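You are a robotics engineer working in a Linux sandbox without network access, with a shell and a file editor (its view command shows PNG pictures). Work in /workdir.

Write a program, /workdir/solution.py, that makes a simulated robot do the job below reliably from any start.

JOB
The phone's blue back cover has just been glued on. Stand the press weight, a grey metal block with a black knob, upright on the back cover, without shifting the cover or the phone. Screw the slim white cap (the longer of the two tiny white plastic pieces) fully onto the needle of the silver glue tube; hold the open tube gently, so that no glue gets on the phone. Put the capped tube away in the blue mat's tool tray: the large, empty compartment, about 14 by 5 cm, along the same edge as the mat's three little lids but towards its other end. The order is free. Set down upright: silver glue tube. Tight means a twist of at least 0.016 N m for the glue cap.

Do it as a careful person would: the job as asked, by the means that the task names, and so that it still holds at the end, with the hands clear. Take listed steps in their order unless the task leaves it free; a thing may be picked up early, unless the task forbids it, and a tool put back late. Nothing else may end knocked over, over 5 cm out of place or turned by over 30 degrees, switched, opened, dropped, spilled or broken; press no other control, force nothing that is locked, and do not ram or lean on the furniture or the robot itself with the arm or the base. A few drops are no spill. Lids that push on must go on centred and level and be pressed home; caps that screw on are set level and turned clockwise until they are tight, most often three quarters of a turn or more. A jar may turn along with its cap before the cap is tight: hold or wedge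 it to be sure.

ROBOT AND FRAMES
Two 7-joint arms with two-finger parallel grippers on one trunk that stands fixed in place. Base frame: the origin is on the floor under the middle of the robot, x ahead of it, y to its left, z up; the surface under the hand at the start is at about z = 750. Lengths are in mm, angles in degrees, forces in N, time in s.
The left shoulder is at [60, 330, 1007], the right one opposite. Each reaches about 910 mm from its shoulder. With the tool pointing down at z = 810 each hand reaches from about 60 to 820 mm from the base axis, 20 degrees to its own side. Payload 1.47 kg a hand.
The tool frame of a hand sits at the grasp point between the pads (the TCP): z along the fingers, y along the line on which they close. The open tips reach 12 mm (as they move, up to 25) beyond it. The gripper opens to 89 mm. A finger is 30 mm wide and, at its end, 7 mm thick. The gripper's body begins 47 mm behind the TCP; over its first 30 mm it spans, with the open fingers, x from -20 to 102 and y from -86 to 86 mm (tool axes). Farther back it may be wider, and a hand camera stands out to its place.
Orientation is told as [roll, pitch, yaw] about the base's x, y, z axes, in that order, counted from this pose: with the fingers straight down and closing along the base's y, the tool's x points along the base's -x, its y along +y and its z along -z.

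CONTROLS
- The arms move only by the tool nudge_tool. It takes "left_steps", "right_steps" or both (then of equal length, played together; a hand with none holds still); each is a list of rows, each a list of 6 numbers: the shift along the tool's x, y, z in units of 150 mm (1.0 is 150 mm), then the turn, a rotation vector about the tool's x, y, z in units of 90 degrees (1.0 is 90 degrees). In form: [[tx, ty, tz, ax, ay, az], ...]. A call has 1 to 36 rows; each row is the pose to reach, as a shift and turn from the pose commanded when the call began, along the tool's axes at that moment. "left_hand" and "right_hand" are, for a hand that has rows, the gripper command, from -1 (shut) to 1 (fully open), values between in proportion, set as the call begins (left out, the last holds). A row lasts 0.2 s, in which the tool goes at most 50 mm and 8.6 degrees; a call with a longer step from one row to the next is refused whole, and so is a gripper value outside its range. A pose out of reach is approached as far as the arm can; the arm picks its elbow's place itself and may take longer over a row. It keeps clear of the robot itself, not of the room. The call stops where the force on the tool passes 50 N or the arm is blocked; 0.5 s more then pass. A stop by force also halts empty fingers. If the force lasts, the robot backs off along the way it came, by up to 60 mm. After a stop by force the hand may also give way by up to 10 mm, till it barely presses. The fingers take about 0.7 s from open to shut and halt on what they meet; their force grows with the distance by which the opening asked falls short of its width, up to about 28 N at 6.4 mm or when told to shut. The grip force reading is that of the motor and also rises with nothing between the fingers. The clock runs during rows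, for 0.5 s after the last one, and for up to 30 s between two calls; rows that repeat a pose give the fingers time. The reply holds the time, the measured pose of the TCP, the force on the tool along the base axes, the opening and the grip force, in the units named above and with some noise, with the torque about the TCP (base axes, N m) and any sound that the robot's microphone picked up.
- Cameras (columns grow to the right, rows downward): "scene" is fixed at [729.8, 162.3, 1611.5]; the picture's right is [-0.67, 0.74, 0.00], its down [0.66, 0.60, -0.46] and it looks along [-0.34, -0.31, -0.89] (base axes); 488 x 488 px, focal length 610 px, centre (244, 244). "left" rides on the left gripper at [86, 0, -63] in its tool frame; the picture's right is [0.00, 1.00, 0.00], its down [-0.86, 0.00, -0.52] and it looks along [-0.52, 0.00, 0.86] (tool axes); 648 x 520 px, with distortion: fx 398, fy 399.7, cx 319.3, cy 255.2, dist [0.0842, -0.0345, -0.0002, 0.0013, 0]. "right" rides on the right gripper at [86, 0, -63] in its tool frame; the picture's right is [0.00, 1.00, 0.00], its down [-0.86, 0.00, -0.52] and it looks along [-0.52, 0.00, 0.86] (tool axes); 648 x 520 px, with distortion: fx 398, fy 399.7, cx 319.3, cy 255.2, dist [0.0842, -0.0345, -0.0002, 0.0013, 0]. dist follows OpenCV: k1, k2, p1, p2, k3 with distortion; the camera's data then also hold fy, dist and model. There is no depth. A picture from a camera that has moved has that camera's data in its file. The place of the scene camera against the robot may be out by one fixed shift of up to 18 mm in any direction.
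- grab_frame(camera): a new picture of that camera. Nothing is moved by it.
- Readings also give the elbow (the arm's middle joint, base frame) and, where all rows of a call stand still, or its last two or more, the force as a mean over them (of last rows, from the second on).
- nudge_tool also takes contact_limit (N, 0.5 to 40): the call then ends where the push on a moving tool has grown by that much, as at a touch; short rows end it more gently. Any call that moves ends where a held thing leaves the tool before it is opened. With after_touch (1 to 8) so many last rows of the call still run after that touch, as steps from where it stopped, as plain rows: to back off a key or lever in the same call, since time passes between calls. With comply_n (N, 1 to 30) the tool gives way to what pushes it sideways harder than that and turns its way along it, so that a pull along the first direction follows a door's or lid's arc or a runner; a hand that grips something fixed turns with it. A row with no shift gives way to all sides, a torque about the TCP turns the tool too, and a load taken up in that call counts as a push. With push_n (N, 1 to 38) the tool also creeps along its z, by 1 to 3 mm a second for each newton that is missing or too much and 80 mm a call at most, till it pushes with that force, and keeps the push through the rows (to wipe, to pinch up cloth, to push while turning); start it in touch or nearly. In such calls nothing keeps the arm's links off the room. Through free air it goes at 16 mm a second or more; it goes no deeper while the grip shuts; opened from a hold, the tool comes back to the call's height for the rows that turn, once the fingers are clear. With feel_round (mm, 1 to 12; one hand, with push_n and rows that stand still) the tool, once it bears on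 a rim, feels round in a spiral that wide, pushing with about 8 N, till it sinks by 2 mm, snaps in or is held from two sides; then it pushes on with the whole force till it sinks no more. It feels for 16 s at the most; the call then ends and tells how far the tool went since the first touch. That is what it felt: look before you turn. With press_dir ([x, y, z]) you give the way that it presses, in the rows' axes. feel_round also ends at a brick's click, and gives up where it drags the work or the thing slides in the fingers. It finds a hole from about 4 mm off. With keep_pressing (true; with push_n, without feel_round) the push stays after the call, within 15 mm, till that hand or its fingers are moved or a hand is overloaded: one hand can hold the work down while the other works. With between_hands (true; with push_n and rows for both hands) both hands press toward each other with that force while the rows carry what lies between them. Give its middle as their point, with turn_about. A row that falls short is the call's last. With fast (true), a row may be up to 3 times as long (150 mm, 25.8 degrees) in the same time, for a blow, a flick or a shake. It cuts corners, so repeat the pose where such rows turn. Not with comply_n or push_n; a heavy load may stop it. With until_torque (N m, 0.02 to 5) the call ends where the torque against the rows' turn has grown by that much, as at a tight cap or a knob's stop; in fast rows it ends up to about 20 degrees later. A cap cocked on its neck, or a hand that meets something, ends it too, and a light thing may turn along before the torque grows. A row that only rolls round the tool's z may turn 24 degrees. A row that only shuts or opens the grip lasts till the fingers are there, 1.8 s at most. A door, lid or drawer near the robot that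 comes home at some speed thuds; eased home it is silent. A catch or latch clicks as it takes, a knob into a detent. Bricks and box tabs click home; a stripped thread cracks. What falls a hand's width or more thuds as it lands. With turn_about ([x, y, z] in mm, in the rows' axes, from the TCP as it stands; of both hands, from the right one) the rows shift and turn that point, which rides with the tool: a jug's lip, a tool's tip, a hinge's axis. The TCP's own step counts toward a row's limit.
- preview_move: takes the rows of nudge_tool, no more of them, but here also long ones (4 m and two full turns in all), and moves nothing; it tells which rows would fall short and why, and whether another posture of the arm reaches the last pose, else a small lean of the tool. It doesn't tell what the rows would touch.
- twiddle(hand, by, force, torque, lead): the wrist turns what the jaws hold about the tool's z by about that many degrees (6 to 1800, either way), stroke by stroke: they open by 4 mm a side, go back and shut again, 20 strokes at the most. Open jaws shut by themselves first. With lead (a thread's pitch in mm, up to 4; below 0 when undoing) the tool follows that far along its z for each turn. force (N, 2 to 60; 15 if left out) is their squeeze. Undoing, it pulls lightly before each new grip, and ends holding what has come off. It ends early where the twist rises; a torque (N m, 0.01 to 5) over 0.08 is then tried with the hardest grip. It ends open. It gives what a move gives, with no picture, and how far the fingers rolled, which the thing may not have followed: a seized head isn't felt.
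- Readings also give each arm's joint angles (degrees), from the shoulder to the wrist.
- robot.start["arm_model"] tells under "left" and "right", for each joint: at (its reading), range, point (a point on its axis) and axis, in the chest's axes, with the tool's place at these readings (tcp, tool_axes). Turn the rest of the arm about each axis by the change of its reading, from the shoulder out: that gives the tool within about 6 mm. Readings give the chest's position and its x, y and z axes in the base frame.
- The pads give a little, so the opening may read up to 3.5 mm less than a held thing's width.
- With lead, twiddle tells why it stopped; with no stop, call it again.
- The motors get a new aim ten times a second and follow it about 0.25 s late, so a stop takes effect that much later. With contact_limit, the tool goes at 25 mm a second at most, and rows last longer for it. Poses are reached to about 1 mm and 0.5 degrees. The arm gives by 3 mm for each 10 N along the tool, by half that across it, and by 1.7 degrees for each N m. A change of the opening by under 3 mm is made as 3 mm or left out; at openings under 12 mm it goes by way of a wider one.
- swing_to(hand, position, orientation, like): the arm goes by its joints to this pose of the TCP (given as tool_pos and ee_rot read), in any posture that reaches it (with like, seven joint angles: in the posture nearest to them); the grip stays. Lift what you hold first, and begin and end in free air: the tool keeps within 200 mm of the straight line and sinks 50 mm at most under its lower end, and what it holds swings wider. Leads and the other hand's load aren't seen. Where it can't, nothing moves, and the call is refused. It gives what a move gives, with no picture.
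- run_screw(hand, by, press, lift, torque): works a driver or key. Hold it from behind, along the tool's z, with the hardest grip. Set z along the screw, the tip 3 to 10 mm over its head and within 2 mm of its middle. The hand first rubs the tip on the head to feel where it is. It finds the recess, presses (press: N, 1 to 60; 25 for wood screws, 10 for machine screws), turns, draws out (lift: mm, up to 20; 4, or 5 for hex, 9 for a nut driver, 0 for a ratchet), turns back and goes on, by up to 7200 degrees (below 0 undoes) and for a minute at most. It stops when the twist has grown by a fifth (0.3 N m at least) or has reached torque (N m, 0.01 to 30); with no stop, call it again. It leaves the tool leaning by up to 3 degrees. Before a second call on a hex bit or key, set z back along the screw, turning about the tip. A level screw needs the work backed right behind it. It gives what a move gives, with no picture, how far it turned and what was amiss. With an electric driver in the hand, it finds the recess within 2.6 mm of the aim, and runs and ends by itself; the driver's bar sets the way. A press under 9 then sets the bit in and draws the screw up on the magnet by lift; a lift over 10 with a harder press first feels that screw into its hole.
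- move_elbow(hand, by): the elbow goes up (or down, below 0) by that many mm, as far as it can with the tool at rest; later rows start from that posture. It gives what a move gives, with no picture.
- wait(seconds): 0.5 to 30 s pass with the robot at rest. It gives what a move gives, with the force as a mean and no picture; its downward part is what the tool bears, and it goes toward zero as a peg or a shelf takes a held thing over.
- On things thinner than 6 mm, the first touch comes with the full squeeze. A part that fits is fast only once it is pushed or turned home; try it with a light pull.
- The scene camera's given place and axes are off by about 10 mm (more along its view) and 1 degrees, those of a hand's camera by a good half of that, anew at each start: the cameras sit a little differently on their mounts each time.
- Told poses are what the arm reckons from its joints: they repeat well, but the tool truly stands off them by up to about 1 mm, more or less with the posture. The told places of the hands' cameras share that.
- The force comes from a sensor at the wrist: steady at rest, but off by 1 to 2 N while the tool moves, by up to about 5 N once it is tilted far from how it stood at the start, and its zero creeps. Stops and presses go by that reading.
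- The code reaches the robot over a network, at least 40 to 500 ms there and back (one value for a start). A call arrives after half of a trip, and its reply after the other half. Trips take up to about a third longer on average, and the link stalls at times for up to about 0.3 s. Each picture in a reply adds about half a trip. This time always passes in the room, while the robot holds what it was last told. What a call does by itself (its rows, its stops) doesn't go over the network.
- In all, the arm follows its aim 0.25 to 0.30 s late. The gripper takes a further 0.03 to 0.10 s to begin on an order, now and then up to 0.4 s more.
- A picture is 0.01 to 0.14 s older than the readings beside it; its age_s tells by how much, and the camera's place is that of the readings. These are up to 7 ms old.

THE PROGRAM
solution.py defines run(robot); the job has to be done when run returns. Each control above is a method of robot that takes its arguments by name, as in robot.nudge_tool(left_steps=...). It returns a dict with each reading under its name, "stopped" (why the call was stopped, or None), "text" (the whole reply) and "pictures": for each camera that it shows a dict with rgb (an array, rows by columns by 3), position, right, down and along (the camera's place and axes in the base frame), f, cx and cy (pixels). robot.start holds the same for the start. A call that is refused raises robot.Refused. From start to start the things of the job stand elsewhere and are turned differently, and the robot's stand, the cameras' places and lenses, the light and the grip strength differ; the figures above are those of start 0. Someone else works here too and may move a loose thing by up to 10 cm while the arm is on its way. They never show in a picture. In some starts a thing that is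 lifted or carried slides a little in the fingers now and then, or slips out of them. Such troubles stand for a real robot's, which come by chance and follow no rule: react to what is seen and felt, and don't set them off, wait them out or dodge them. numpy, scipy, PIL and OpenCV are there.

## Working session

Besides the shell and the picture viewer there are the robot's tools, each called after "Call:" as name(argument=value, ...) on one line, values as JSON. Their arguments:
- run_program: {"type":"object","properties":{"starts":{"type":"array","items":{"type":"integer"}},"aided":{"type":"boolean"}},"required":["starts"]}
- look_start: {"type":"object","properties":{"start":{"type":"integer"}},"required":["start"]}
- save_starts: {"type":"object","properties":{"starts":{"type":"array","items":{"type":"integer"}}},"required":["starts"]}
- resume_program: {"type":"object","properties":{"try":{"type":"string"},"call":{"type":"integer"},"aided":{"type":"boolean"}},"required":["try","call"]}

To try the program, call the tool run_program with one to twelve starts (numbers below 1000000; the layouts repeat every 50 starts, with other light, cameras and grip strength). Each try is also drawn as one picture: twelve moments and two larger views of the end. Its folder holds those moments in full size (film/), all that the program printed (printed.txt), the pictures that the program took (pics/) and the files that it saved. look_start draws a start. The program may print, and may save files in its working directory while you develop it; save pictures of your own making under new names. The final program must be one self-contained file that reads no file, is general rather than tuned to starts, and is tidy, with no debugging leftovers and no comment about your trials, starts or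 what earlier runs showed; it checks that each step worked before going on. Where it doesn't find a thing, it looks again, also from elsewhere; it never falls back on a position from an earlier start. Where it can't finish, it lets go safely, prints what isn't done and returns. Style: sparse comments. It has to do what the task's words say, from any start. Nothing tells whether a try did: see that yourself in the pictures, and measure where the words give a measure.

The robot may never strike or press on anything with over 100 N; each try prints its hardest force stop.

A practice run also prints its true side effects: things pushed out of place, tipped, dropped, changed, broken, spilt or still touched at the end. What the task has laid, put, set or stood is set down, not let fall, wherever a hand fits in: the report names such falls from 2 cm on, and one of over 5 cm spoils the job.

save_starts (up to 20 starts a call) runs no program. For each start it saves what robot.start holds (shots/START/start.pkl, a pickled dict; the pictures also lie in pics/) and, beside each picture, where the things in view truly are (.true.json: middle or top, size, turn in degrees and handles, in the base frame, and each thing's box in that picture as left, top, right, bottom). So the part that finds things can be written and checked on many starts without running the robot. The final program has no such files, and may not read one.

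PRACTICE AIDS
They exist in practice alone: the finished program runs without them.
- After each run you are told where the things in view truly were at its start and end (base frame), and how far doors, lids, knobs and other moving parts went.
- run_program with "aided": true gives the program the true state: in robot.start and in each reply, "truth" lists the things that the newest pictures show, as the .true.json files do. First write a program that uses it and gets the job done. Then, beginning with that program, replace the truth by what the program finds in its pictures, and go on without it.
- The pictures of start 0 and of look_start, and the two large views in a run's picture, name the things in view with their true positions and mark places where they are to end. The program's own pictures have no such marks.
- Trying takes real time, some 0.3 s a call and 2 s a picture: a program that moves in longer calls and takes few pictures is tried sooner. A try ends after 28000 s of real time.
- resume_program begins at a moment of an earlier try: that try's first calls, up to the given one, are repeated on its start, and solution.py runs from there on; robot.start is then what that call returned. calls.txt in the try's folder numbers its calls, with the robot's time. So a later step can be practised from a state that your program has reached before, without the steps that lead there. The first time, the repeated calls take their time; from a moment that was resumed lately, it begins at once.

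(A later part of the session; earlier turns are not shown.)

```bash
cd /workdir && cat dev/harness.py; cat runs/036_start0/log.txt
```

```text
import pickle,time,traceback
DEV=dict(truth={},views=[],log=open('log.txt','w'),clock=0,job=None)
KEEP=('press weight','phone back cover','glue tube','glue cap','mat tool tray')
def say(*a): print('%.0f'%DEV['clock'],*a,file=DEV['log'],flush=True)
def brief(n):
    t=DEV['truth'].get(n); return '%s y%d t%d'%([int(v) for v in t['centre']],t['yaw'],t['tilt']) if t else '-'
class Spy:
    def __init__(s,r): s.r=r; s.start=r.start; s.Refused=r.Refused; s.keep(r.start)
    def keep(s,rep):
        for t in rep.get('truth',[]): DEV['truth'][t['name']]=t
        DEV['clock']=rep.get('clock',DEV['clock'])
        for l in rep.get('text','').split('\n'):
            if any(w in l for w in('sound','heard','microphone','out of reach','fall short')): say('   !!',l[:200])
        return rep
    def __getattr__(s,n):
        def f(**k):
            try: return s.keep(getattr(s.r,n)(**k))
            except s.Refused as e: say('   REFUSED',n,str(e)[:200]); raise
        return f
def state(h): return '%s %s h%.0f l%.0f w%.1f g%.1f F%s Tz%.2f'%(h.side[0],h.place.round(1),h.heading,h.lean,h.width,h.squeeze,h.reading('ft_force'),h.reading('ft_torque')[2])
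def keepview(v,**m):
    v.meta=dict(m,truth={k:dict(DEV['truth'][k]) for k in KEEP if k in DEV['truth']}); v.index=len(DEV['views']); DEV['views'].append(v); return v
_look=Hand.look
Hand.look=lambda self: keepview(_look(self),side=self.side,place=self.place,axes=self.axes,width=self.width)
_fit=fit
def fit(view,name,near,reach,*a):
    s=_fit(view,name,near,reach,*a); err=''
    key={'weight':'press weight','cover':'phone back cover','tube':'glue tube','nozzle':'glue tube','cap':'glue cap','mouth':'glue cap'}.get(name.split()[-1])
    if key in DEV['truth']: err='err %s | %s'%((s.place-DEV['truth'][key]['centre'])[:2].round(1),brief(key))
    say('     fit v%s'%getattr(view,'index','-'),name,'r%d'%reach,s.place.round(1),'a%.0f'%s.angle,'sc %.2f'%s.score,err); return s
def wrapm(cls,n,show):
    f=getattr(cls,n)
    def g(self,*a,**k):
        r=f(self,*a,**k); show(self,r,a,k); return r
    g.__name__=n; setattr(cls,n,g)
wrapm(Hand,'feel',lambda h,r,a,k: say('  feel',r,state(h)))
wrapm(Hand,'grip',lambda h,r,a,k: say('  grip %.1f'%a[0],state(h)))
wrapm(Hand,'roll',lambda h,r,a,k: k and say('  roll %.0f'%a[0],bool(r),state(h),'turned %.0f'%DEV['job'].turned))
wrapm(Hand,'travel',lambda h,r,a,k: say('  travel',h.side[0],h.place.round(),'h%.0f l%.0f'%(h.heading,h.lean),h.reading('joint angles').round()))
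wrapm(Hand,'calibrate',lambda h,r,a,k: say('  mount',(h.mount[0]-CAMERA_PLACE).round(1)))
_held=held_tube
def held_tube(*a):
    r=_held(*a); say('  tilt',np.round(r,1),brief('glue tube')); return r
_attempt=Job.attempt
def attempt(self,step):
    DEV['job']=self; say('STEP',step.__name__); _attempt(self,step)
Job.attempt=attempt
_ti=Trouble.__init__
Trouble.__init__=lambda self,m: (_ti(self,m),say('  TROUBLE',m))[0]
_run=run
def run(robot):
    try: _run(Spy(robot))
    except Exception: say(traceback.format_exc()); raise
    finally:
        say('END',*[brief(n) for n in KEEP[:4]])
        pickle.dump(dict(views=[{k:x for k,x in v.__dict__.items() if k!='features'} for v in DEV['views']],calls=[]),open('data.pkl','wb'))
0 STEP survey
3   travel l [ 400.  380. 1000.] h-90 l-0 [ -7. -26.  -1. 136.  -1.  69. -98.]
6   travel r [ 400. -379. 1000.] h90 l-0 [ -7. -26.  -1. 136.  -1.  70. -97.]
6      fit v- mat r400 [500.  -41.6 753. ] a89 sc 0.73 
12   travel l [570. -41. 945.] h0 l50 [ 94.  27. -59. 117. -45.  15.  86.]
12   mount [-5.5 -2.3  6.3]
18   travel l [ 400.  380. 1000.] h-90 l-0 [ -7. -26.  -1. 136.  -0.  69. -98.]
24   travel r [570. -42. 945.] h0 l50 [ 98.  18. -70. 127. -65.   9.  96.]
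24   mount [-6.1  2.3  0.6]
27   travel r [ 435.  -40. 1085.] h-0 l31 [ 41. -18.   5. 125. -26.  53.  58.]
27      fit v0 mat r200 [509.6 -32.  753. ] a90 sc 0.85 
27      fit v0 cover r150 [482.8  23.2 763. ] a97 sc 0.81 err [-1.2 -1.8] | [484, 25, 762] y-90 t1
27 STEP find_tube
30   travel r [ 391. -180. 1065.] h24 l45 [ 24. -56.   0. 163.   0.  28.   0.]
30      fit v1 lying open tube r280 [ 501.2 -115.   753. ] a81 sc 0.69 err [ 0.2 -3. ] | [501, -112, 766] y171 t90
30      fit v1 lying capped tube r280 [482.   79.6 753. ] a93 sc 0.68 err [-19.  191.6] | [501, -112, 766] y171 t90
30      fit v1 standing open tube r280 [ 486.8 -120.9  753. ] a48 sc 0.40 err [-14.1  -8.9] | [501, -112, 766] y171 t90
30      fit v1 standing capped tube r280 [ 486.4 -112.6  753. ] a58 sc 0.54 err [-14.6  -0.7] | [501, -112, 766] y171 t90
36   travel r [ 427. -152.  919.] h26 l45 [ 57. -20. -15. 167.  55. -20. -45.]
36      fit v2 lying open tube r110 [ 500.6 -111.   753. ] a81 sc 0.75 err [-0.4  1. ] | [501, -112, 766] y171 t90
36      fit v2 lying capped tube r110 [ 500.6 -110.6  753. ] a81 sc 0.52 err [-0.4  1.4] | [501, -112, 766] y171 t90
36      fit v2 standing open tube r110 [ 485.6 -119.8  753. ] a48 sc 0.41 err [-15.4  -7.8] | [501, -112, 766] y171 t90
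36      fit v2 standing capped tube r110 [ 478. -146.  753.] a95 sc 0.51 err [-23.  -34.1] | [501, -112, 766] y171 t90
36 STEP stand_tube
43   travel r [504. -91. 821.] h81 l-12 [ 31.  23.   1. 111. -12.  54. -42.]
43      fit v3 lying open tube r16 [ 500.6 -113.6  753. ] a81 sc 0.82 err [-0.4 -1.6] | [501, -112, 766] y171 t90
47   feel False r [503.9 -91.6 781.6] h81 l-12 w45.6 g0.0 F[-0.1  0.  -0.3] Tz0.00
47      fit v4 lying open tube r18 [ 500.2 -115.   753. ] a81 sc 0.81 err [-0.8 -3. ] | [501, -112, 766] y171 t90
49   grip 29.3 r [503.9 -91.3 781.9] h81 l-12 w31.6 g5.7 F[-0.4 -0.4  2.1] Tz-0.01
55   tilt [  0.5 180. ] [490, -178, 815] y-180 t0
59   feel True r [ 490.1 -192.6  827.1] h90 l78 w31.6 g6.0 F[-0.4 -0.2  0.5] Tz-0.10
60   grip 55.0 r [ 490.1 -192.6  827.1] h90 l78 w54.8 g0.0 F[-0.6 -0.2  0.1] Tz-0.10
65   travel r [ 512. -269.  839.] h103 l75 [ -31.   41.   13.  104.   49.   90. -146.]
65      fit v6 standing open tube r25 [ 490.4 -178.5  753. ] a181 sc 0.82 err [-0.6 -0.5] | [491, -178, 806] y-180 t0
65      fit v6 standing capped tube r25 [ 490.4 -178.2  753. ] a181 sc 0.42 err [-0.6 -0.2] | [491, -178, 806] y-180 t0
65 STEP cap_tube
65      fit v7 standing open tube r25 [ 490.  -178.2  753. ] a181 sc 0.82 err [-0.9 -0.2] | [491, -178, 806] y-180 t0
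65      fit v7 standing capped tube r25 [ 490.4 -178.   753. ] a181 sc 0.42 err [-0.6 -0.1] | [491, -178, 806] y-180 t0
71   travel l [ 394.  162. 1064.] h-27 l45 [ 26. -53.   0. 163.   0.  26.  -0.]
71      fit v8 cap r280 [484.2 137.8 753. ] a275 sc 0.91 err [ 1.2 -1.2] | [483, 139, 757] y-175 t92
75   travel l [408. 172. 919.] h-25 l45 [  4. -29.  38. 162. 109.   3. -88.]
75      fit v9 cap r110 [482.8 138.1 753. ] a275 sc 0.93 err [-0.2 -0.9] | [483, 139, 757] y-175 t92
80   travel l [482. 152. 806.] h-85 l45 [  45.   18.  -39.  135.   80.   56. -140.]
80      fit v10 cap r12 [482.2 139.  753. ] a275 sc 0.95 err [-0.8 -0. ] | [483, 139, 757] y-175 t92
84   feel True l [481.1 152.1 781.2] h-85 l45 w21.6 g0.1 F[-0.2  0.   0.6] Tz-0.04
85      fit v11 cap r6 [482.4 139.2 753. ] a275 sc 0.94 err [-0.6  0.2] | [483, 139, 757] y-175 t92
86   grip 0.0 l [481.2 152.  782.3] h-85 l45 w8.0 g27.6 F[-0.1  0.   0.4] Tz-0.03
96      fit v12 standing open tube r25 [ 490.  -178.6  753. ] a180 sc 0.84 err [-0.9 -0.6] | [491, -178, 806] y-180 t0
96      fit v12 standing capped tube r25 [ 490.5 -178.2  753. ] a183 sc 0.46 err [-0.5 -0.2] | [491, -178, 806] y-180 t0
98      fit v13 nozzle r10 [ 490.  -178.   844.8] a88 sc 0.77 err [-1. -0.] | [491, -178, 806] y-180 t0
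98      fit v14 nozzle r10 [ 489.9 -178.7  843.3] a91 sc 0.82 err [-1.1 -0.7] | [491, -178, 806] y-180 t0
98      fit v14 mouth r8 [ 487.5 -179.3  880.3] a-91 sc 0.68 err [-0.5 -0.3] | [488, -179, 893] y89 t1
102   feel False l [ 465.3 -178.4  870.1] h-180 l-48 w8.0 g27.9 F[0.2 0.1 0.1] Tz-0.02
105   feel True l [ 465.6 -178.4  864.4] h-180 l-48 w8.0 g27.9 F[ 0.2 -0.1  1.1] Tz0.00
106   grip 26.0 l [ 465.6 -178.4  864.4] h-180 l-48 w26.4 g0.1 F[0.2 0.  0.1] Tz-0.01
115   travel l [ 400.  380. 1000.] h-90 l0 [ -7. -26.  -1. 136.  -0.  70. -98.]
115      fit v15 standing open tube r25 [ 492.3 -179.7  753. ] a181 sc 0.56 err [-0.7 -0.7] | [493, -179, 806] y-180 t0
115      fit v15 standing capped tube r25 [ 492.  -179.1  753. ] a180 sc 0.87 err [-1.  -0.1] | [493, -179, 806] y-180 t0
115 STEP place_weight
122   travel r [415. -33. 948.] h40 l45 [ 20. -14.  33. 148.  88.  -3. -74.]
122      fit v16 cover r110 [481.6  24.  763. ] a96 sc 0.82 err [-2.4 -1. ] | [484, 25, 762] y-90 t1
122      fit v16 weight r30 [494.1  42.  763. ] a172 sc 0.32 err [-223.9  137. ] | [718, -95, 776] y63 t0
126   travel r [ 637. -130. 1066.] h19 l45 [ 13.  -0.   6. 122.  -0.  13.   0.]
126      fit v17 weight r280 [716.4 -95.  753. ] a63 sc 0.86 err [-1.6  0. ] | [718, -95, 776] y63 t0
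126      fit v17 weight r12 [716.8 -95.  750. ] a63 sc 0.87 err [-1.1  0. ] | [718, -95, 776] y63 t0
129   travel r [ 638. -123.  917.] h20 l45 [ -5.  19.  16. 118. -87.  -4.  77.]
129      fit v18 weight r110 [715.6 -94.2 753. ] a63 sc 0.83 err [-2.4  0.8] | [718, -95, 776] y63 t0
129      fit v18 weight r12 [716.4 -94.2 750. ] a63 sc 0.84 err [-1.6  0.8] | [718, -95, 776] y63 t0
136   travel r [712. -93. 846.] h20 l15 [19. 41.  1. 84. -1. 41.  0.]
136      fit v19 weight r16 [ 742.8 -112.   750. ] a71 sc 0.24 err [20.9 52. ] | [722, -164, 776] y62 t0
136   TROUBLE the weight is not where it was looked for
137   grip 68.0 r [712.2 -93.5 846.2] h20 l15 w68.0 g0.0 F[ 0.  -0.2  0.2] Tz0.01
139 STEP place_weight
143   travel r [415. -33. 949.] h40 l45 [ 20. -14.  33. 148.  91.  -4. -77.]
143      fit v20 cover r110 [481.6  23.2 763. ] a96 sc 0.82 err [-2.4 -1.8] | [484, 25, 762] y-90 t1
143      fit v20 weight r30 [494.1  41.4 763. ] a171 sc 0.32 err [-227.9  205.4] | [722, -164, 776] y62 t0
147   travel r [ 637. -131. 1065.] h19 l45 [ 12.  -0.   7. 122.   0.  13.  -0.]
147      fit v21 weight r280 [ 720.4 -163.2  753. ] a63 sc 0.81 err [-1.6  0.8] | [722, -164, 776] y62 t0
147      fit v21 weight r12 [ 720.8 -163.8  750. ] a63 sc 0.82 err [-1.1  0.2] | [722, -164, 776] y62 t0
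150   travel r [ 641. -185.  916.] h14 l45 [-25.  18.  32. 120. -96.   1.  83.]
150      fit v22 weight r110 [ 719.1 -163.5  753. ] a63 sc 0.82 err [-2.9  0.5] | [722, -164, 776] y62 t0
150      fit v22 weight r12 [ 720.4 -163.   750. ] a63 sc 0.83 err [-1.6  1. ] | [722, -164, 776] y62 t0
156   travel r [ 716. -164.  844.] h14 l15 [14. 37.  0. 90. -1. 38.  0.]
156      fit v23 weight r16 [ 720.4 -163.5  750. ] a63 sc 0.79 err [-1.6  0.5] | [722, -164, 776] y62 t0
158   feel False r [ 716.4 -164.2  811. ] h14 l15 w50.0 g0.0 F[-0.1 -0.2  0.1] Tz0.00
158      fit v24 weight r12 [ 721.6 -163.8  750. ] a63 sc 0.70 err [-0.4  0.2] | [722, -164, 776] y62 t0
160   grip 0.0 r [ 716.4 -164.4  810.8] h14 l15 w22.4 g27.8 F[-2.2  0.5  0.4] Tz0.09
173   feel True r [477.6  20.1 824.1] h47 l15 w22.0 g28.7 F[-0.3 -0.1 -6. ] Tz-0.01
175   grip 50.0 r [477.2  20.2 822.3] h47 l15 w49.6 g0.0 F[0.  0.  0.1] Tz0.00
180   travel r [414. -33. 949.] h40 l45 [ 21. -14.  32. 148.  91.  -4. -77.]
180      fit v25 cover r110 [481.6  24.  763. ] a96 sc 0.86 err [-2.4 -1. ] | [484, 25, 762] y-90 t1
180      fit v25 weight r30 [479.8  24.  763. ] a92 sc 0.82 err [-2.1  1. ] | [482, 23, 788] y92 t1
180 STEP stow
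185   travel r [ 515. -270.  839.] h104 l75 [ -31.   42.   14.  103.   48.   90. -146.]
185      fit v26 standing open tube r25 [ 492.8 -180.1  753. ] a181 sc 0.56 err [-0.2 -1.1] | [493, -179, 806] y-180 t0
185      fit v26 standing capped tube r25 [ 492.3 -179.4  753. ] a180 sc 0.89 err [-0.7 -0.4] | [493, -179, 806] y-180 t0
192   travel r [ 493. -180.  920.] h64 l-0 [ 10.   1.   9. 124.  -0.  55. -45.]
193      fit v27 standing capped tube r10 [ 492.3 -180.6  753. ] a180 sc 0.79 err [-0.7 -1.6] | [493, -179, 806] y-180 t0
193      fit v28 standing capped tube r10 [ 494.2 -180.1  753. ] a180 sc 0.77 err [ 1.2 -1.1] | [493, -179, 806] y-180 t0
197   feel False r [ 493.2 -179.5  873.1] h154 l-0 w23.6 g0.0 F[-0.1 -0.1  0.1] Tz0.00
200      fit v29 standing capped tube r10 [ 493.8 -179.8  753. ] a179 sc 0.71 err [ 0.8 -0.8] | [493, -179, 806] y-180 t0
202   grip 0.0 r [ 492.6 -179.6  873.8] h154 l-0 w8.8 g28.2 F[-0.1 -0.1  0.3] Tz0.00
207   roll 200 False r [ 493.8 -179.2  872.8] h-46 l0 w8.8 g28.1 F[-1.5 -0.3  5.2] Tz0.00 turned 0
209   grip 22.0 r [ 493. -180.  873.] h-46 l0 w22.0 g0.0 F[-0.3  0.   0.1] Tz0.00
215   grip 0.0 r [ 493.  -180.4  873. ] h154 l0 w8.4 g27.9 F[-0.1  0.   0.1] Tz0.00
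220   roll 185 False r [ 494.7 -180.3  872.2] h-31 l0 w8.4 g28.0 F[-0.1 -0.7  6.1] Tz0.00 turned 200
222   grip 22.0 r [ 493.  -180.1  872.3] h-31 l-0 w22.4 g0.1 F[-0.2  0.3  0.2] Tz0.00
229   grip 0.0 r [ 493.1 -180.3  872.4] h154 l-0 w8.0 g28.2 F[0.  0.  0.2] Tz0.00
233   roll 199 True r [ 492.6 -179.5  871.7] h-1 l0 w8.0 g27.9 F[0.1 0.  0.4] Tz0.00 turned 386
234   roll 11 False r [ 494.  -178.3  871.2] h-12 l0 w8.0 g27.6 F[-2.2  1.1  7.5] Tz0.02 turned 541
246   feel True r [ 621.4 -138.2  871.9] h90 l-0 w8.0 g27.9 F[-0.1 -0.2  0.3] Tz0.01
247   grip 30.0 r [ 621.3 -138.1  871.9] h90 l-0 w30.4 g0.0 F[-0.2  0.   0.1] Tz0.00
249      fit v30 standing capped tube r15 [ 620.8 -138.4  753. ] a278 sc 0.74 err [ 0.9 -1.4] | [620, -137, 806] y-89 t0
249 STEP check
254   travel r [415. -33. 949.] h40 l45 [ 21. -14.  32. 148.  90.  -4. -76.]
254      fit v31 cover r110 [482.4  24.  763. ] a96 sc 0.85 err [-1.6 -1. ] | [484, 25, 762] y-90 t1
254      fit v31 weight r30 [479.9  24.  763. ] a91 sc 0.82 err [-2.1  1. ] | [482, 23, 788] y92 t1
258   travel r [ 652. -127.  938.] h19 l0 [19. 32.  0. 78. -0. 70.  0.]
258      fit v32 lying open tube r60 [ 570. -154.  753.] a200 sc 0.33 err [-50. -17.] | [620, -137, 806] y-89 t0
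258      fit v32 lying capped tube r60 [ 593.8 -144.8  753. ] a200 sc 0.44 err [-26.2  -7.8] | [620, -137, 806] y-89 t0
258      fit v32 standing open tube r60 [ 619.4 -137.7  753. ] a272 sc 0.56 err [-0.6 -0.7] | [620, -137, 806] y-89 t0
258      fit v32 standing capped tube r60 [ 619.4 -138.   753. ] a271 sc 0.80 err [-0.6 -1. ] | [620, -137, 806] y-89 t0
264   travel r [ 400. -380.  999.] h90 l-0 [ -7. -26.  -1. 136.  -0.  69. -98.]
264 END [482, 23, 788] y92 t1 [484, 25, 762] y-90 t1 [620, -137, 806] y-89 t0 [620, -137, 850] y0 t0
```

```bash
cd /workdir && grep -v "fit v" runs/036_start31/log.txt | cut -c1-150; ls runs/036_start31
```

```text
0 STEP survey
3   travel l [ 400.  380. 1000.] h-90 l0 [ -7. -26.  -1. 136.  -0.  70. -98.]
7   travel r [ 400. -380. 1000.] h90 l0 [ -7. -26.  -1. 136.  -0.  70. -98.]
13   travel l [596. -42. 946.] h0 l50 [ 81.  26. -47. 112. -51.  17.  88.]
13   mount [-3.8 -1.2 -0.8]
20   travel l [ 400.  381. 1000.] h-90 l0 [ -7. -26.  -1. 136.  -0.  70. -98.]
25   travel r [596. -42. 944.] h-0 l50 [ 88.  22. -64. 123. -61.   7.  92.]
25   mount [-6.2 -4.6 -3.5]
30   travel r [ 461.  -43. 1084.] h0 l31 [ 39. -15.   4. 122. -25.  52.  55.]
30 STEP find_tube
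34   travel r [ 391. -180. 1065.] h25 l45 [ 24. -56.  -0. 164.   0.  28.  -0.]
40   travel r [ 426. -149.  919.] h26 l45 [ 57. -20. -15. 167.  54. -20. -44.]
40 STEP stand_tube
48   travel r [504. -92. 821.] h81 l-12 [ 30.  23.   1. 111. -12.  54. -42.]
52   feel False r [503.6 -92.3 781.2] h81 l-12 w46.4 g0.0 F[0.5 0.  0.5] Tz-0.01
54   grip 29.3 r [503.9 -92.1 781. ] h81 l-12 w31.7 g5.2 F[ 0.4 -0.3  1. ] Tz-0.01
60   tilt [  0. 180.] [490, -174, 816] y-180 t0
65   feel True r [ 490.1 -189.5  826. ] h90 l78 w31.7 g4.8 F[0.7 0.  0.4] Tz0.07
66   grip 55.0 r [ 490.  -189.5  826. ] h90 l78 w54.7 g0.0 F[ 0.4 -0.1  0.5] Tz0.05
72   travel r [ 512. -267.  838.] h104 l75 [ -30.   41.   13.  104.   49.   91. -147.]
72 STEP cap_tube
78   travel l [ 393.  164. 1065.] h-27 l45 [ 27. -54.  -1. 162.   0.  27.  -1.]
83   travel l [406. 172. 920.] h-25 l45 [  3. -30.  38. 162. 109.   4. -87.]
89   travel l [482. 152. 806.] h-85 l45 [  47.   19.  -41.  135.   80.   57. -140.]
94   feel True l [481.4 152.9 780.6] h-85 l45 w22.3 g0.2 F[0.3 0.  0.7] Tz-0.06
97   grip 0.0 l [481.4 152.8 781.6] h-85 l45 w8.5 g27.8 F[ 0.3 -0.1  0.2] Tz-0.06
118   feel False l [ 465.4 -174.1  870.6] h-180 l-48 w8.5 g28.3 F[ 0.  -0.5  0.2] Tz0.10
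120   feel True l [ 465.5 -173.9  865. ] h-180 l-48 w7.9 g28.5 F[ 0.  -0.1  0.9] Tz0.05
122   grip 26.0 l [ 465.5 -173.8  865. ] h-180 l-48 w25.6 g0.1 F[-0.1 -0.1  0. ] Tz0.04
131   travel l [ 400.  381. 1000.] h-90 l-0 [ -7. -26.  -1. 136.  -1.  70. -98.]
131 STEP place_weight
138   travel r [416. -31. 950.] h40 l45 [ 20. -14.  32. 148.  90.  -3. -76.]
143   travel r [ 636. -130. 1066.] h19 l45 [ 12.  -0.   7. 122.  -0.  13.   0.]
147   travel r [793.   5. 916.] h24 l45 [  6.  51.  25.  74. -45.  16.  29.]
153   travel r [ 401. -379. 1001.] h90 l0 [ -7. -26.  -1. 136.  -0.  70. -98.]
159   travel l [857.  44. 840.] h-20 l52 [  7.  68.  17.  57. -54.   6.  38.]
162   feel False l [857.1  46.3 806.1] h-20 l52 w50.0 g0.1 F[ 0.3 -0.3  0.2] Tz0.05
164   grip 0.0 l [857.1  46.2 806.1] h-20 l52 w23.6 g27.9 F[ 0.4 -0.9  0.2] Tz0.06
177   feel True l [479.7  13.5 821.5] h68 l53 w23.6 g27.9 F[ 0.3  0.4 -5.1] Tz0.06
180   grip 50.0 l [478.9  13.3 819.7] h68 l53 w50.0 g0.0 F[ 0.1 -0.3  0.4] Tz0.05
189   travel l [ 400.  379. 1001.] h-90 l-0 [ -7. -26.  -1. 136.  -1.  69. -98.]
193   travel r [415. -32. 949.] h40 l45 [ 32. -12.  21. 148.  91.  -5. -78.]
193 STEP stow
198   travel r [ 514. -270.  839.] h104 l75 [ -30.   42.   12.  103.   49.   91. -146.]
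206   travel r [ 492. -178.  920.] h64 l-0 [ 10.   1.  10. 124.  -0.  55. -45.]
213   feel False r [ 491.4 -177.8  872.8] h155 l0 w23.6 g0.0 F[0.  0.1 0.4] Tz-0.01
216   grip 0.0 r [ 491.5 -177.9  872.9] h154 l-0 w8.8 g28.3 F[-0.2  0.1  0.4] Tz0.00
220   roll 200 False r [ 492.  -177.7  872. ] h-46 l0 w8.8 g28.2 F[-0.9  0.7  5.1] Tz0.01 turned 0
223   grip 22.0 r [ 491.3 -177.7  872. ] h-46 l0 w21.6 g0.0 F[0.  0.3 0.4] Tz-0.01
235   grip 0.0 r [ 491.1 -178.1  873.1] h154 l0 w8.5 g27.6 F[-0.1  0.3  0.2] Tz0.01
240   roll 184 False r [ 491.9 -177.7  872.2] h-30 l0 w8.5 g27.7 F[ 0.  -0.8  6.3] Tz0.01 turned 200
242   grip 22.0 r [ 491.3 -178.   872.6] h-30 l-1 w22.3 g0.0 F[-0.4 -0.1  0.3] Tz0.00
248   grip 0.0 r [ 490.9 -177.7  873.1] h154 l-0 w7.9 g28.1 F[0.  0.3 0.7] Tz0.01
252   roll 201 True r [ 491.2 -177.   872.5] h-0 l-0 w7.9 g27.3 F[-0.2  0.   0.8] Tz0.00 turned 384
254   roll 13 False r [ 491.8 -176.5  872.3] h-13 l0 w7.9 g28.1 F[-1.7  1.   5. ] Tz0.03 turned 539
264   feel True r [ 621.1 -136.   885.1] h90 l-0 w7.9 g28.3 F[0.3 0.6 0.1] Tz0.01
266   grip 30.0 r [ 621.1 -136.   885.1] h90 l-0 w30.4 g0.0 F[0.3 0.4 0.6] Tz0.01
268 STEP check
274   travel r [416. -33. 948.] h40 l45 [ 22. -13.  31. 148.  91.  -4. -77.]
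278   travel r [ 653. -124.  937.] h19 l0 [19. 33.  1. 77. -0. 70.  0.]
285   travel r [ 400. -380.  999.] h90 l-0 [ -7. -26.  -1. 136.  -1.  69. -98.]
285 END [483, 23, 788] y100 t1 [484, 25, 762] y-90 t1 [621, -135, 806] y-90 t0 [621, -135, 850] y0 t0
calls.txt
data.pkl
film
film.png
log.txt
pics
printed.txt
solution.py
```

Call:
run_program(starts=[13,33,35,7,28,30], aided=true)

```text
start 13: the program ran to its end; ended at 261 s after 160 calls; force stops 0; side effects: none; picture: runs/037_start13/film.png
truly, at the start (base frame, mm): press weight middle [754.0, -25.0, 776.0], turned 96.0 degrees; phone back cover middle [384.0, 25.0, 762.0], turned -90.0 degrees; glue tube middle [401.0, -112.0, 766.0], turned 171.0 degrees; mat tool tray top [522.0, -137.0, 753.0], turned -90.0 degrees; precision screwdriver middle [420.0, -297.0, 757.0], turned 81.0 degrees; screwdriver swivel cap middle [355.0, -286.0, 759.0], turned to 0.0 degrees (shut 0.0, open 360.0); silicone repair mat middle [410.0, -31.0, 754.0], turned -90.0 degrees; sensor ribbon middle [362.0, -18.0, 762.0]; glue cap middle [383.0, 139.0, 757.0], turned -175.0 degrees; opened phone middle [384.0, 25.0, 757.0], turned -83.0 degrees; metal opening pick middle [485.0, 105.0, 755.0], turned -90.0 degrees; dispensing tip middle [493.0, 151.0, 756.0], turned -144.0 degrees; steel parts dish middle [635.0, -285.0, 758.0], turned -90.0 degrees; middle mat lid middle [535.0, 116.0, 759.0], turned to -0.0 degrees (shut 0.0, open 150.0); right mat lid middle [535.0, 74.0, 759.0], turned to -0.0 degrees (shut 0.0, open 150.0); yellow spudger middle [540.0, 3.0, 757.0], turned -90.0 degrees
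truly, at the end (base frame, mm): press weight middle [384.0, 26.0, 788.0], turned 93.0 degrees; phone back cover middle [384.0, 25.0, 762.0], turned -90.0 degrees; glue tube middle [521.0, -138.0, 806.0], turned -90.0 degrees; mat tool tray top [523.0, -137.0, 753.0], turned -90.0 degrees; paste jar lid middle [323.0, 300.0, 769.0], turned -90.0 degrees; precision screwdriver middle [420.0, -297.0, 757.0], turned 81.0 degrees; screwdriver swivel cap middle [355.0, -286.0, 759.0], turned to 0.0 degrees (shut 0.0, open 360.0); solder paste jar middle [323.0, 300.0, 760.0], turned -90.0 degrees; battery charger middle [433.0, -497.0, 758.0], turned -90.0 degrees; stained wipe middle [358.0, 271.0, 754.0], its own corners [[363.0, 239.0, 750.0], [357.0, 232.0, 751.0], [350.0, 239.0, 752.0], [350.0, 248.0, 753.0]], 31% lying open; glue stripper motor middle [551.0, 366.0, 774.0], turned 22.0 degrees; circuit board holder middle [489.0, 275.0, 760.0], turned -102.0 degrees; charger switch middle [406.0, -549.0, 769.0], slid to 0.0 (shut 0.0, open 10.0); temperature dial middle [327.0, 584.0, 801.0], turned to 0.0 degrees (shut 0.0, open 240.0); stripper rod middle [578.0, 299.0, 773.0], turned to 0.0 degrees (shut 0.0, open 360.0); glue cap middle [521.0, -138.0, 850.0], turned -1.0 degrees
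truly, parts that move: screwdriver swivel cap turns from 0 (shut) to 360 (open) degrees: 0 at the start, 0 to 0 on the way, 0 at the end; middle mat lid turns from 0 (shut) to 150 (open) degrees: -0 at the start, -0 to -0 on the way, -0 at the end; right mat lid turns from 0 (shut) to 150 (open) degrees: -0 at the start, -0 to -0 on the way, -0 at the end; stripper switch slides from 0 (shut) to 8 (open) mm: 0 at the start, 0 to 0 on the way, 0 at the end; holder thumb screw turns from 0 (shut) to 360 (open) degrees: 0 at the start, 0 to 0 on the way, 0 at the end; holder backstop slides from 0 (shut) to 20 (open) mm: 0 at the start, 0 to 0 on the way, 0 at the end; sprung holder jaw slides from 0 (shut) to 24 (open) mm: -0 at the start, -0 to -0 on the way, -0 at the end; temperature dial turns from 0 (shut) to 240 (open) degrees: 0 at the start, 0 to 0 on the way, 0 at the end

start 33: the program ran to its end; ended at 274 s after 160 calls; force stops 0; side effects: none; picture: runs/037_start33/film.png
truly, at the start (base frame, mm): press weight middle [898.0, -320.0, 776.0], turned 0.0 degrees; phone back cover middle [534.0, -25.0, 762.0], turned -90.0 degrees; glue tube middle [551.0, -162.0, 766.0], turned 171.0 degrees; mat tool tray top [672.0, -187.0, 753.0], turned -90.0 degrees; screwdriver swivel cap middle [505.0, -336.0, 759.0], turned to 0.0 degrees (shut 0.0, open 360.0); paste jar lid middle [473.0, 250.0, 769.0], turned -90.0 degrees; glue cap middle [533.0, 89.0, 757.0], turned -175.0 degrees; solder paste jar middle [473.0, 250.0, 760.0], turned -90.0 degrees; stained wipe middle [508.0, 221.0, 754.0], its own corners [[513.0, 189.0, 750.0], [507.0, 182.0, 751.0], [500.0, 189.0, 752.0], [500.0, 198.0, 753.0]], 31% lying open; precision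 screwdriver middle [570.0, -347.0, 757.0], turned 81.0 degrees; opened phone middle [534.0, -25.0, 757.0], turned -83.0 degrees; sensor ribbon middle [512.0, -68.0, 762.0]; holder thumb screw middle [596.0, 232.0, 772.0], turned to 0.0 degrees (shut 0.0, open 360.0); holder backstop middle [596.0, 232.0, 760.0], slid to 0.0 (shut 0.0, open 20.0); silicone repair mat middle [560.0, -81.0, 754.0], turned -90.0 degrees; metal opening pick middle [635.0, 55.0, 755.0], turned -90.0 degrees
truly, at the end (base frame, mm): press weight middle [533.0, -26.0, 788.0], turned 96.0 degrees; phone back cover middle [534.0, -25.0, 762.0], turned -90.0 degrees; glue tube middle [672.0, -186.0, 806.0], turned -91.0 degrees; mat tool tray top [673.0, -187.0, 753.0], turned -90.0 degrees; temperature dial middle [477.0, 534.0, 801.0], turned to 0.0 degrees (shut 0.0, open 240.0); screwdriver swivel cap middle [505.0, -336.0, 759.0], turned to 0.0 degrees (shut 0.0, open 360.0); paste jar lid middle [473.0, 250.0, 769.0], turned -90.0 degrees; precision screwdriver middle [570.0, -347.0, 757.0], turned 81.0 degrees; stained wipe middle [508.0, 221.0, 754.0], its own corners [[513.0, 189.0, 750.0], [507.0, 182.0, 751.0], [500.0, 189.0, 752.0], [500.0, 198.0, 753.0]], 31% lying open; blue wire middle [411.0, 509.0, 706.0]; orange wire middle [398.0, 501.0, 695.0]; battery charger middle [583.0, -547.0, 758.0], turned -90.0 degrees; charger switch middle [556.0, -599.0, 769.0], slid to 0.0 (shut 0.0, open 10.0); heating plate middle [570.0, 600.0, 775.0], turned -90.0 degrees; glue cap middle [672.0, -186.0, 850.0], turned 0.0 degrees; circuit board holder middle [639.0, 225.0, 760.0], turned -102.0 degrees
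truly, parts that move: screwdriver swivel cap turns from 0 (shut) to 360 (open) degrees: 0 at the start, 0 to 0 on the way, 0 at the end; holder thumb screw turns from 0 (shut) to 360 (open) degrees: 0 at the start, 0 to 0 on the way, 0 at the end; holder backstop slides from 0 (shut) to 20 (open) mm: 0 at the start, 0 to 0 on the way, 0 at the end; temperature dial turns from 0 (shut) to 240 (open) degrees: 0 at the start, 0 to 0 on the way, 0 at the end; right mat lid turns from 0 (shut) to 150 (open) degrees: -0 at the start, -0 to -0 on the way, -0 at the end; middle mat lid turns from 0 (shut) to 150 (open) degrees: -0 at the start, -0 to -0 on the way, -0 at the end; left mat lid turns from 0 (shut) to 150 (open) degrees: -0 at the start, -0 to -0 on the way, -0 at the end; charger switch slides from 0 (shut) to 10 (open) mm: 0 at the start, 0 to 0 on the way, 0 at the end

start 35: the program ran to its end; ended at 590 s after 288 calls; force stops 0; side effects: none; picture: runs/037_start35/film.png
truly, at the start (base frame, mm): press weight middle [885.0, -232.0, 776.0], turned -171.0 degrees; phone back cover middle [534.0, 75.0, 762.0], turned -90.0 degrees; glue tube middle [551.0, -62.0, 766.0], turned 171.0 degrees; mat tool tray top [672.0, -87.0, 753.0], turned -90.0 degrees; screwdriver swivel cap middle [505.0, -236.0, 759.0], turned to 0.0 degrees (shut 0.0, open 360.0); precision screwdriver middle [570.0, -247.0, 757.0], turned 81.0 degrees; sensor ribbon middle [512.0, 32.0, 762.0]; opened phone middle [534.0, 75.0, 757.0], turned -83.0 degrees; glue cap middle [533.0, 189.0, 757.0], turned -175.0 degrees; silicone repair mat middle [560.0, 19.0, 754.0], turned -90.0 degrees; paste jar lid middle [473.0, 350.0, 769.0], turned -90.0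 degrees; stained wipe middle [508.0, 321.0, 754.0], its own corners [[513.0, 289.0, 750.0], [507.0, 282.0, 751.0], [500.0, 289.0, 752.0], [500.0, 298.0, 753.0]], 31% lying open; solder paste jar middle [473.0, 350.0, 760.0], turned -90.0 degrees; battery charger middle [583.0, -447.0, 758.0], turned -90.0 degrees; metal opening pick middle [635.0, 155.0, 755.0], turned -90.0 degrees; dispensing tip middle [643.0, 201.0, 756.0], turned -144.0 degrees
truly, at the end (base frame, mm): press weight middle [530.0, 75.0, 788.0], turned -86.0 degrees; phone back cover middle [533.0, 75.0, 762.0], turned -90.0 degrees; glue tube middle [509.0, -126.0, 806.0], turned -178.0 degrees; mat tool tray top [673.0, -87.0, 753.0], turned -90.0 degrees; paste jar lid middle [473.0, 350.0, 769.0], turned -90.0 degrees; stained wipe middle [508.0, 321.0, 754.0], its own corners [[513.0, 289.0, 750.0], [507.0, 282.0, 751.0], [500.0, 289.0, 752.0], [500.0, 298.0, 753.0]], 31% lying open; charger switch middle [556.0, -499.0, 769.0], slid to 0.0 (shut 0.0, open 10.0); battery charger middle [583.0, -447.0, 758.0], turned -90.0 degrees; glue cap middle [509.0, -126.0, 850.0], turned -80.0 degrees; precision screwdriver middle [570.0, -248.0, 757.0], turned 84.0 degrees; temperature dial middle [477.0, 634.0, 801.0], turned to 0.0 degrees (shut 0.0, open 240.0); circuit board holder middle [639.0, 325.0, 760.0], turned -102.0 degrees; glue stripper motor middle [701.0, 416.0, 774.0], turned 22.0 degrees; spare battery middle [700.0, -445.0, 752.0], turned -87.0 degrees; stripper rod middle [728.0, 349.0, 773.0], turned to 0.0 degrees (shut 0.0, open 360.0); metal opening pick middle [636.0, 155.0, 755.0], turned -90.0 degrees
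truly, parts that move: screwdriver swivel cap turns from 0 (shut) to 360 (open) degrees: 0 at the start, 0 to 0.1 on the way, 0.1 at the end; holder thumb screw turns from 0 (shut) to 360 (open) degrees: 0 at the start, 0 to 0 on the way, 0 at the end; holder backstop slides from 0 (shut) to 20 (open) mm: 0 at the start, 0 to 0 on the way, 0 at the end; temperature dial turns from 0 (shut) to 240 (open) degrees: 0 at the start, 0 to 0 on the way, 0 at the end; sprung holder jaw slides from 0 (shut) to 24 (open) mm: -0 at the start, -0 to -0 on the way, -0 at the end; stripper switch slides from 0 (shut) to 8 (open) mm: 0 at the start, 0 to 0 on the way, 0 at the end; charger switch slides from 0 (shut) to 10 (open) mm: 0 at the start, 0 to 0 on the way, 0 at the end; right mat lid turns from 0 (shut) to 150 (open) degrees: -0 at the start, -0 to -0 on the way, -0 at the end
stow: the right hand lost what it held
stand_tube: the right hand lost what it held
stand_tube: the right hand lost what it held
stow: the standing capped tube is not where it was looked for
stow: the standing capped tube is not where it was looked for
stow: the standing capped tube is not where it was looked for
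stow: the standing capped tube is not where it was looked for
Not done: the tube is not standing in the tray.

start 7: the program ran to its end; ended at 369 s after 169 calls; force stops 0; side effects: none; picture: runs/037_start7/film.png
truly, at the start (base frame, mm): press weight middle [855.0, -333.0, 776.0], turned -5.0 degrees; phone back cover middle [484.0, -25.0, 762.0], turned -90.0 degrees; glue tube middle [501.0, -162.0, 766.0], turned 171.0 degrees; mat tool tray top [622.0, -187.0, 753.0], turned -90.0 degrees; glue cap middle [483.0, 89.0, 757.0], turned -175.0 degrees; precision screwdriver middle [520.0, -347.0, 757.0], turned 81.0 degrees; screwdriver swivel cap middle [455.0, -336.0, 759.0], turned to 0.0 degrees (shut 0.0, open 360.0); paste jar lid middle [423.0, 250.0, 769.0], turned -90.0 degrees; stained wipe middle [458.0, 221.0, 754.0], its own corners [[463.0, 189.0, 750.0], [457.0, 182.0, 751.0], [450.0, 189.0, 752.0], [450.0, 198.0, 753.0]], 31% lying open; holder thumb screw middle [546.0, 232.0, 772.0], turned to 0.0 degrees (shut 0.0, open 360.0); opened phone middle [484.0, -25.0, 757.0], turned -83.0 degrees; solder paste jar middle [423.0, 250.0, 760.0], turned -90.0 degrees; dispensing tip middle [593.0, 101.0, 756.0], turned -144.0 degrees; metal opening pick middle [585.0, 55.0, 755.0], turned -90.0 degrees; holder backstop middle [546.0, 232.0, 760.0], slid to 0.0 (shut 0.0, open 20.0); sensor ribbon middle [462.0, -68.0, 762.0]
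truly, at the end (base frame, mm): press weight middle [482.0, -24.0, 788.0], turned -80.0 degrees; phone back cover middle [484.0, -25.0, 762.0], turned -90.0 degrees; glue tube middle [461.0, -223.0, 766.0], turned -81.0 degrees; mat tool tray top [622.0, -187.0, 753.0], turned -90.0 degrees; screwdriver swivel cap middle [455.0, -336.0, 759.0], turned to 0.0 degrees (shut 0.0, open 360.0); paste jar lid middle [423.0, 250.0, 769.0], turned -90.0 degrees; precision screwdriver middle [520.0, -347.0, 757.0], turned 81.0 degrees; solder paste jar middle [423.0, 250.0, 760.0], turned -90.0 degrees; stained wipe middle [458.0, 221.0, 754.0], its own corners [[463.0, 189.0, 750.0], [457.0, 182.0, 751.0], [450.0, 189.0, 752.0], [450.0, 198.0, 753.0]], 31% lying open; battery charger middle [544.0, -549.0, 758.0], turned -90.0 degrees; charger switch middle [517.0, -601.0, 769.0], slid to 0.0 (shut 0.0, open 10.0); glue stripper motor middle [651.0, 316.0, 774.0], turned 22.0 degrees; sprung holder jaw middle [592.0, 222.0, 762.0], slid to -0.0 (shut 0.0, open 24.0); circuit board holder middle [589.0, 225.0, 760.0], turned -102.0 degrees; stripper rod middle [678.0, 249.0, 773.0], turned to 0.0 degrees (shut 0.0, open 360.0); glue cap middle [483.0, 89.0, 757.0], turned -175.0 degrees
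truly, parts that move: screwdriver swivel cap turns from 0 (shut) to 360 (open) degrees: 0 at the start, 0 to 0 on the way, 0 at the end; holder thumb screw turns from 0 (shut) to 360 (open) degrees: 0 at the start, 0 to 0 on the way, 0 at the end; holder backstop slides from 0 (shut) to 20 (open) mm: 0 at the start, 0 to 0 on the way, 0 at the end; stripper switch slides from 0 (shut) to 8 (open) mm: 0 at the start, 0 to 0 on the way, 0 at the end; sprung holder jaw slides from 0 (shut) to 24 (open) mm: -0 at the start, -0 to -0 on the way, -0 at the end; charger switch slides from 0 (shut) to 10 (open) mm: 0 at the start, 0 to 0 on the way, 0 at the end; right mat lid turns from 0 (shut) to 150 (open) degrees: -0 at the start, -0 to -0 on the way, -0 at the end; middle mat lid turns from 0 (shut) to 150 (open) degrees: -0 at the start, -0 to -0 on the way, -0 at the end
stand_tube: the standing open tube is not where it was looked for
stand_tube: the standing open tube is not where it was looked for
stand_tube: the lying open tube is not where it was looked for
stand_tube: the standing open tube is not where it was looked for
stand_tube: the right hand lost what it held
Not done: the cap is not tight on the tube.
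Not done: the tube is not standing in the tray.

start 28: the program ran to its end; ended at 410 s after 224 calls; force stops 0; side effects: none; picture: runs/037_start28/film.png
truly, at the start (base frame, mm): press weight middle [666.0, -212.0, 776.0], turned -62.0 degrees; phone back cover middle [434.0, -25.0, 762.0], turned -90.0 degrees; glue tube middle [451.0, -162.0, 766.0], turned 171.0 degrees; mat tool tray top [572.0, -187.0, 753.0], turned -90.0 degrees; precision screwdriver middle [470.0, -347.0, 757.0], turned 81.0 degrees; screwdriver swivel cap middle [405.0, -336.0, 759.0], turned to 0.0 degrees (shut 0.0, open 360.0); glue cap middle [433.0, 89.0, 757.0], turned -175.0 degrees; dispensing tip middle [543.0, 101.0, 756.0], turned -144.0 degrees; metal opening pick middle [535.0, 55.0, 755.0], turned -90.0 degrees; holder thumb screw middle [496.0, 232.0, 772.0], turned to 0.0 degrees (shut 0.0, open 360.0); battery charger middle [483.0, -547.0, 758.0], turned -90.0 degrees; left mat lid middle [585.0, 108.0, 759.0], turned to -0.0 degrees (shut 0.0, open 150.0); opened phone middle [434.0, -25.0, 757.0], turned -83.0 degrees; middle mat lid middle [585.0, 66.0, 759.0], turned to -0.0 degrees (shut 0.0, open 150.0); holder backstop middle [496.0, 232.0, 760.0], slid to 0.0 (shut 0.0, open 20.0); stained wipe middle [408.0, 221.0, 754.0], its own corners [[413.0, 189.0, 750.0], [407.0, 182.0, 751.0], [400.0, 189.0, 752.0], [400.0, 198.0, 753.0]], 31% lying open
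truly, at the end (base frame, mm): press weight middle [430.0, -25.0, 788.0], turned -93.0 degrees; phone back cover middle [433.0, -25.0, 762.0], turned -90.0 degrees; glue tube middle [571.0, -184.0, 806.0], turned 90.0 degrees; mat tool tray top [573.0, -187.0, 753.0], turned -90.0 degrees; screwdriver swivel cap middle [405.0, -336.0, 759.0], turned to 0.0 degrees (shut 0.0, open 360.0); precision screwdriver middle [470.0, -347.0, 757.0], turned 81.0 degrees; paste jar lid middle [373.0, 250.0, 769.0], turned -90.0 degrees; solder paste jar middle [373.0, 250.0, 760.0], turned -90.0 degrees; stained wipe middle [408.0, 221.0, 754.0], its own corners [[413.0, 189.0, 750.0], [407.0, 182.0, 751.0], [400.0, 189.0, 752.0], [400.0, 198.0, 753.0]], 31% lying open; glue cap middle [571.0, -184.0, 851.0], turned 92.0 degrees; purple wire middle [306.0, 371.0, 713.0]; battery charger middle [483.0, -547.0, 758.0], turned -90.0 degrees; glue stripper motor middle [601.0, 316.0, 774.0], turned 22.0 degrees; sprung holder jaw middle [542.0, 222.0, 762.0], slid to -0.0 (shut 0.0, open 24.0); charger switch middle [456.0, -599.0, 769.0], slid to 0.0 (shut 0.0, open 10.0); circuit board holder middle [539.0, 225.0, 760.0], turned -102.0 degrees
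truly, parts that move: screwdriver swivel cap turns from 0 (shut) to 360 (open) degrees: 0 at the start, 0 to 0 on the way, 0 at the end; holder thumb screw turns from 0 (shut) to 360 (open) degrees: 0 at the start, 0 to 0 on the way, 0 at the end; left mat lid turns from 0 (shut) to 150 (open) degrees: -0 at the start, -0 to -0 on the way, -0 at the end; middle mat lid turns from 0 (shut) to 150 (open) degrees: -0 at the start, -0 to -0 on the way, -0 at the end; holder backstop slides from 0 (shut) to 20 (open) mm: 0 at the start, 0 to 0 on the way, 0 at the end; stripper switch slides from 0 (shut) to 8 (open) mm: 0 at the start, 0 to 0 on the way, 0 at the end; sprung holder jaw slides from 0 (shut) to 24 (open) mm: -0 at the start, -0 to -0 on the way, -0 at the end; right mat lid turns from 0 (shut) to 150 (open) degrees: -0 at the start, -0 to -0 on the way, -0 at the end
stow: the standing capped tube is not where it was looked for
stand_tube: the right hand lost what it held

start 30: the program ran to its end; ended at 540 s after 308 calls; force stops 0; side effects: none; picture: runs/037_start30/film.png
truly, at the start (base frame, mm): press weight middle [669.0, 60.0, 776.0], turned 107.0 degrees; phone back cover middle [434.0, 75.0, 762.0], turned -90.0 degrees; glue tube middle [451.0, -62.0, 766.0], turned 171.0 degrees; mat tool tray top [573.0, -87.0, 753.0], turned -90.0 degrees; glue cap middle [432.0, 189.0, 757.0], turned -175.0 degrees; holder thumb screw middle [496.0, 332.0, 772.0], turned to 0.0 degrees (shut 0.0, open 360.0); paste jar lid middle [373.0, 350.0, 769.0], turned -90.0 degrees; stained wipe middle [408.0, 321.0, 754.0], its own corners [[413.0, 289.0, 750.0], [407.0, 282.0, 751.0], [400.0, 290.0, 752.0], [400.0, 299.0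, 753.0]], 31% lying open; dispensing tip middle [543.0, 201.0, 756.0], turned -144.0 degrees; opened phone middle [434.0, 75.0, 757.0], turned -83.0 degrees; metal opening pick middle [535.0, 155.0, 755.0], turned -90.0 degrees; holder backstop middle [496.0, 332.0, 760.0], slid to 0.0 (shut 0.0, open 20.0); solder paste jar middle [373.0, 350.0, 760.0], turned -90.0 degrees; sprung holder jaw middle [542.0, 322.0, 762.0], slid to -0.0 (shut 0.0, open 24.0); sensor ribbon middle [412.0, 32.0, 762.0]; left mat lid middle [585.0, 209.0, 759.0], turned to -0.0 degrees (shut 0.0, open 150.0)
truly, at the end (base frame, mm): press weight middle [433.0, 73.0, 788.0], turned 99.0 degrees; phone back cover middle [434.0, 75.0, 762.0], turned -90.0 degrees; glue tube middle [573.0, -86.0, 806.0], turned 91.0 degrees; paste jar lid middle [373.0, 350.0, 769.0], turned -90.0 degrees; solder paste jar middle [373.0, 350.0, 760.0], turned -90.0 degrees; stained wipe middle [408.0, 321.0, 754.0], its own corners [[413.0, 289.0, 750.0], [407.0, 282.0, 751.0], [400.0, 290.0, 752.0], [400.0, 299.0, 753.0]], 31% lying open; battery charger middle [483.0, -447.0, 758.0], turned -90.0 degrees; charger switch middle [456.0, -499.0, 769.0], slid to 0.0 (shut 0.0, open 10.0); screwdriver swivel cap middle [405.0, -236.0, 759.0], turned to 0.0 degrees (shut 0.0, open 360.0); sprung holder jaw middle [542.0, 322.0, 762.0], slid to -0.0 (shut 0.0, open 24.0); precision screwdriver middle [470.0, -247.0, 757.0], turned 81.0 degrees; circuit board holder middle [539.0, 325.0, 760.0], turned -102.0 degrees; glue stripper motor middle [601.0, 416.0, 774.0], turned 22.0 degrees; holder side jaw middle [593.0, 325.0, 762.0], slid to 0.0 (shut 0.0, open 16.0); stripper rod middle [628.0, 350.0, 773.0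], turned to 0.0 degrees (shut 0.0, open 360.0); spare battery middle [600.0, -445.0, 752.0], turned -87.0 degrees
truly, parts that move: holder thumb screw turns from 0 (shut) to 360 (open) degrees: 0 at the start, 0 to 0 on the way, 0 at the end; holder backstop slides from 0 (shut) to 20 (open) mm: 0 at the start, 0 to 0 on the way, 0 at the end; sprung holder jaw slides from 0 (shut) to 24 (open) mm: -0 at the start, -0 to -0 on the way, -0 at the end; left mat lid turns from 0 (shut) to 150 (open) degrees: -0 at the start, -0 to -0 on the way, -0 at the end; stripper switch slides from 0 (shut) to 8 (open) mm: 0 at the start, 0 to 0 on the way, 0 at the end; holder side jaw slides from 0 (shut) to 16 (open) mm: 0 at the start, 0 to 0 on the way, 0 at the end; screwdriver swivel cap turns from 0 (shut) to 360 (open) degrees: 0 at the start, 0 to 0 on the way, 0 at the end; right mat lid turns from 0 (shut) to 150 (open) degrees: -0 at the start, -0 to -0 on the way, -0 at the end
stand_tube: the lying open tube is not where it was looked for
cap_tube: the cap is nowhere to be seen
cap_tube: the cap is nowhere to be seen
cap_tube: the cap is nowhere to be seen
stow: the cap is not between the fingers
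```

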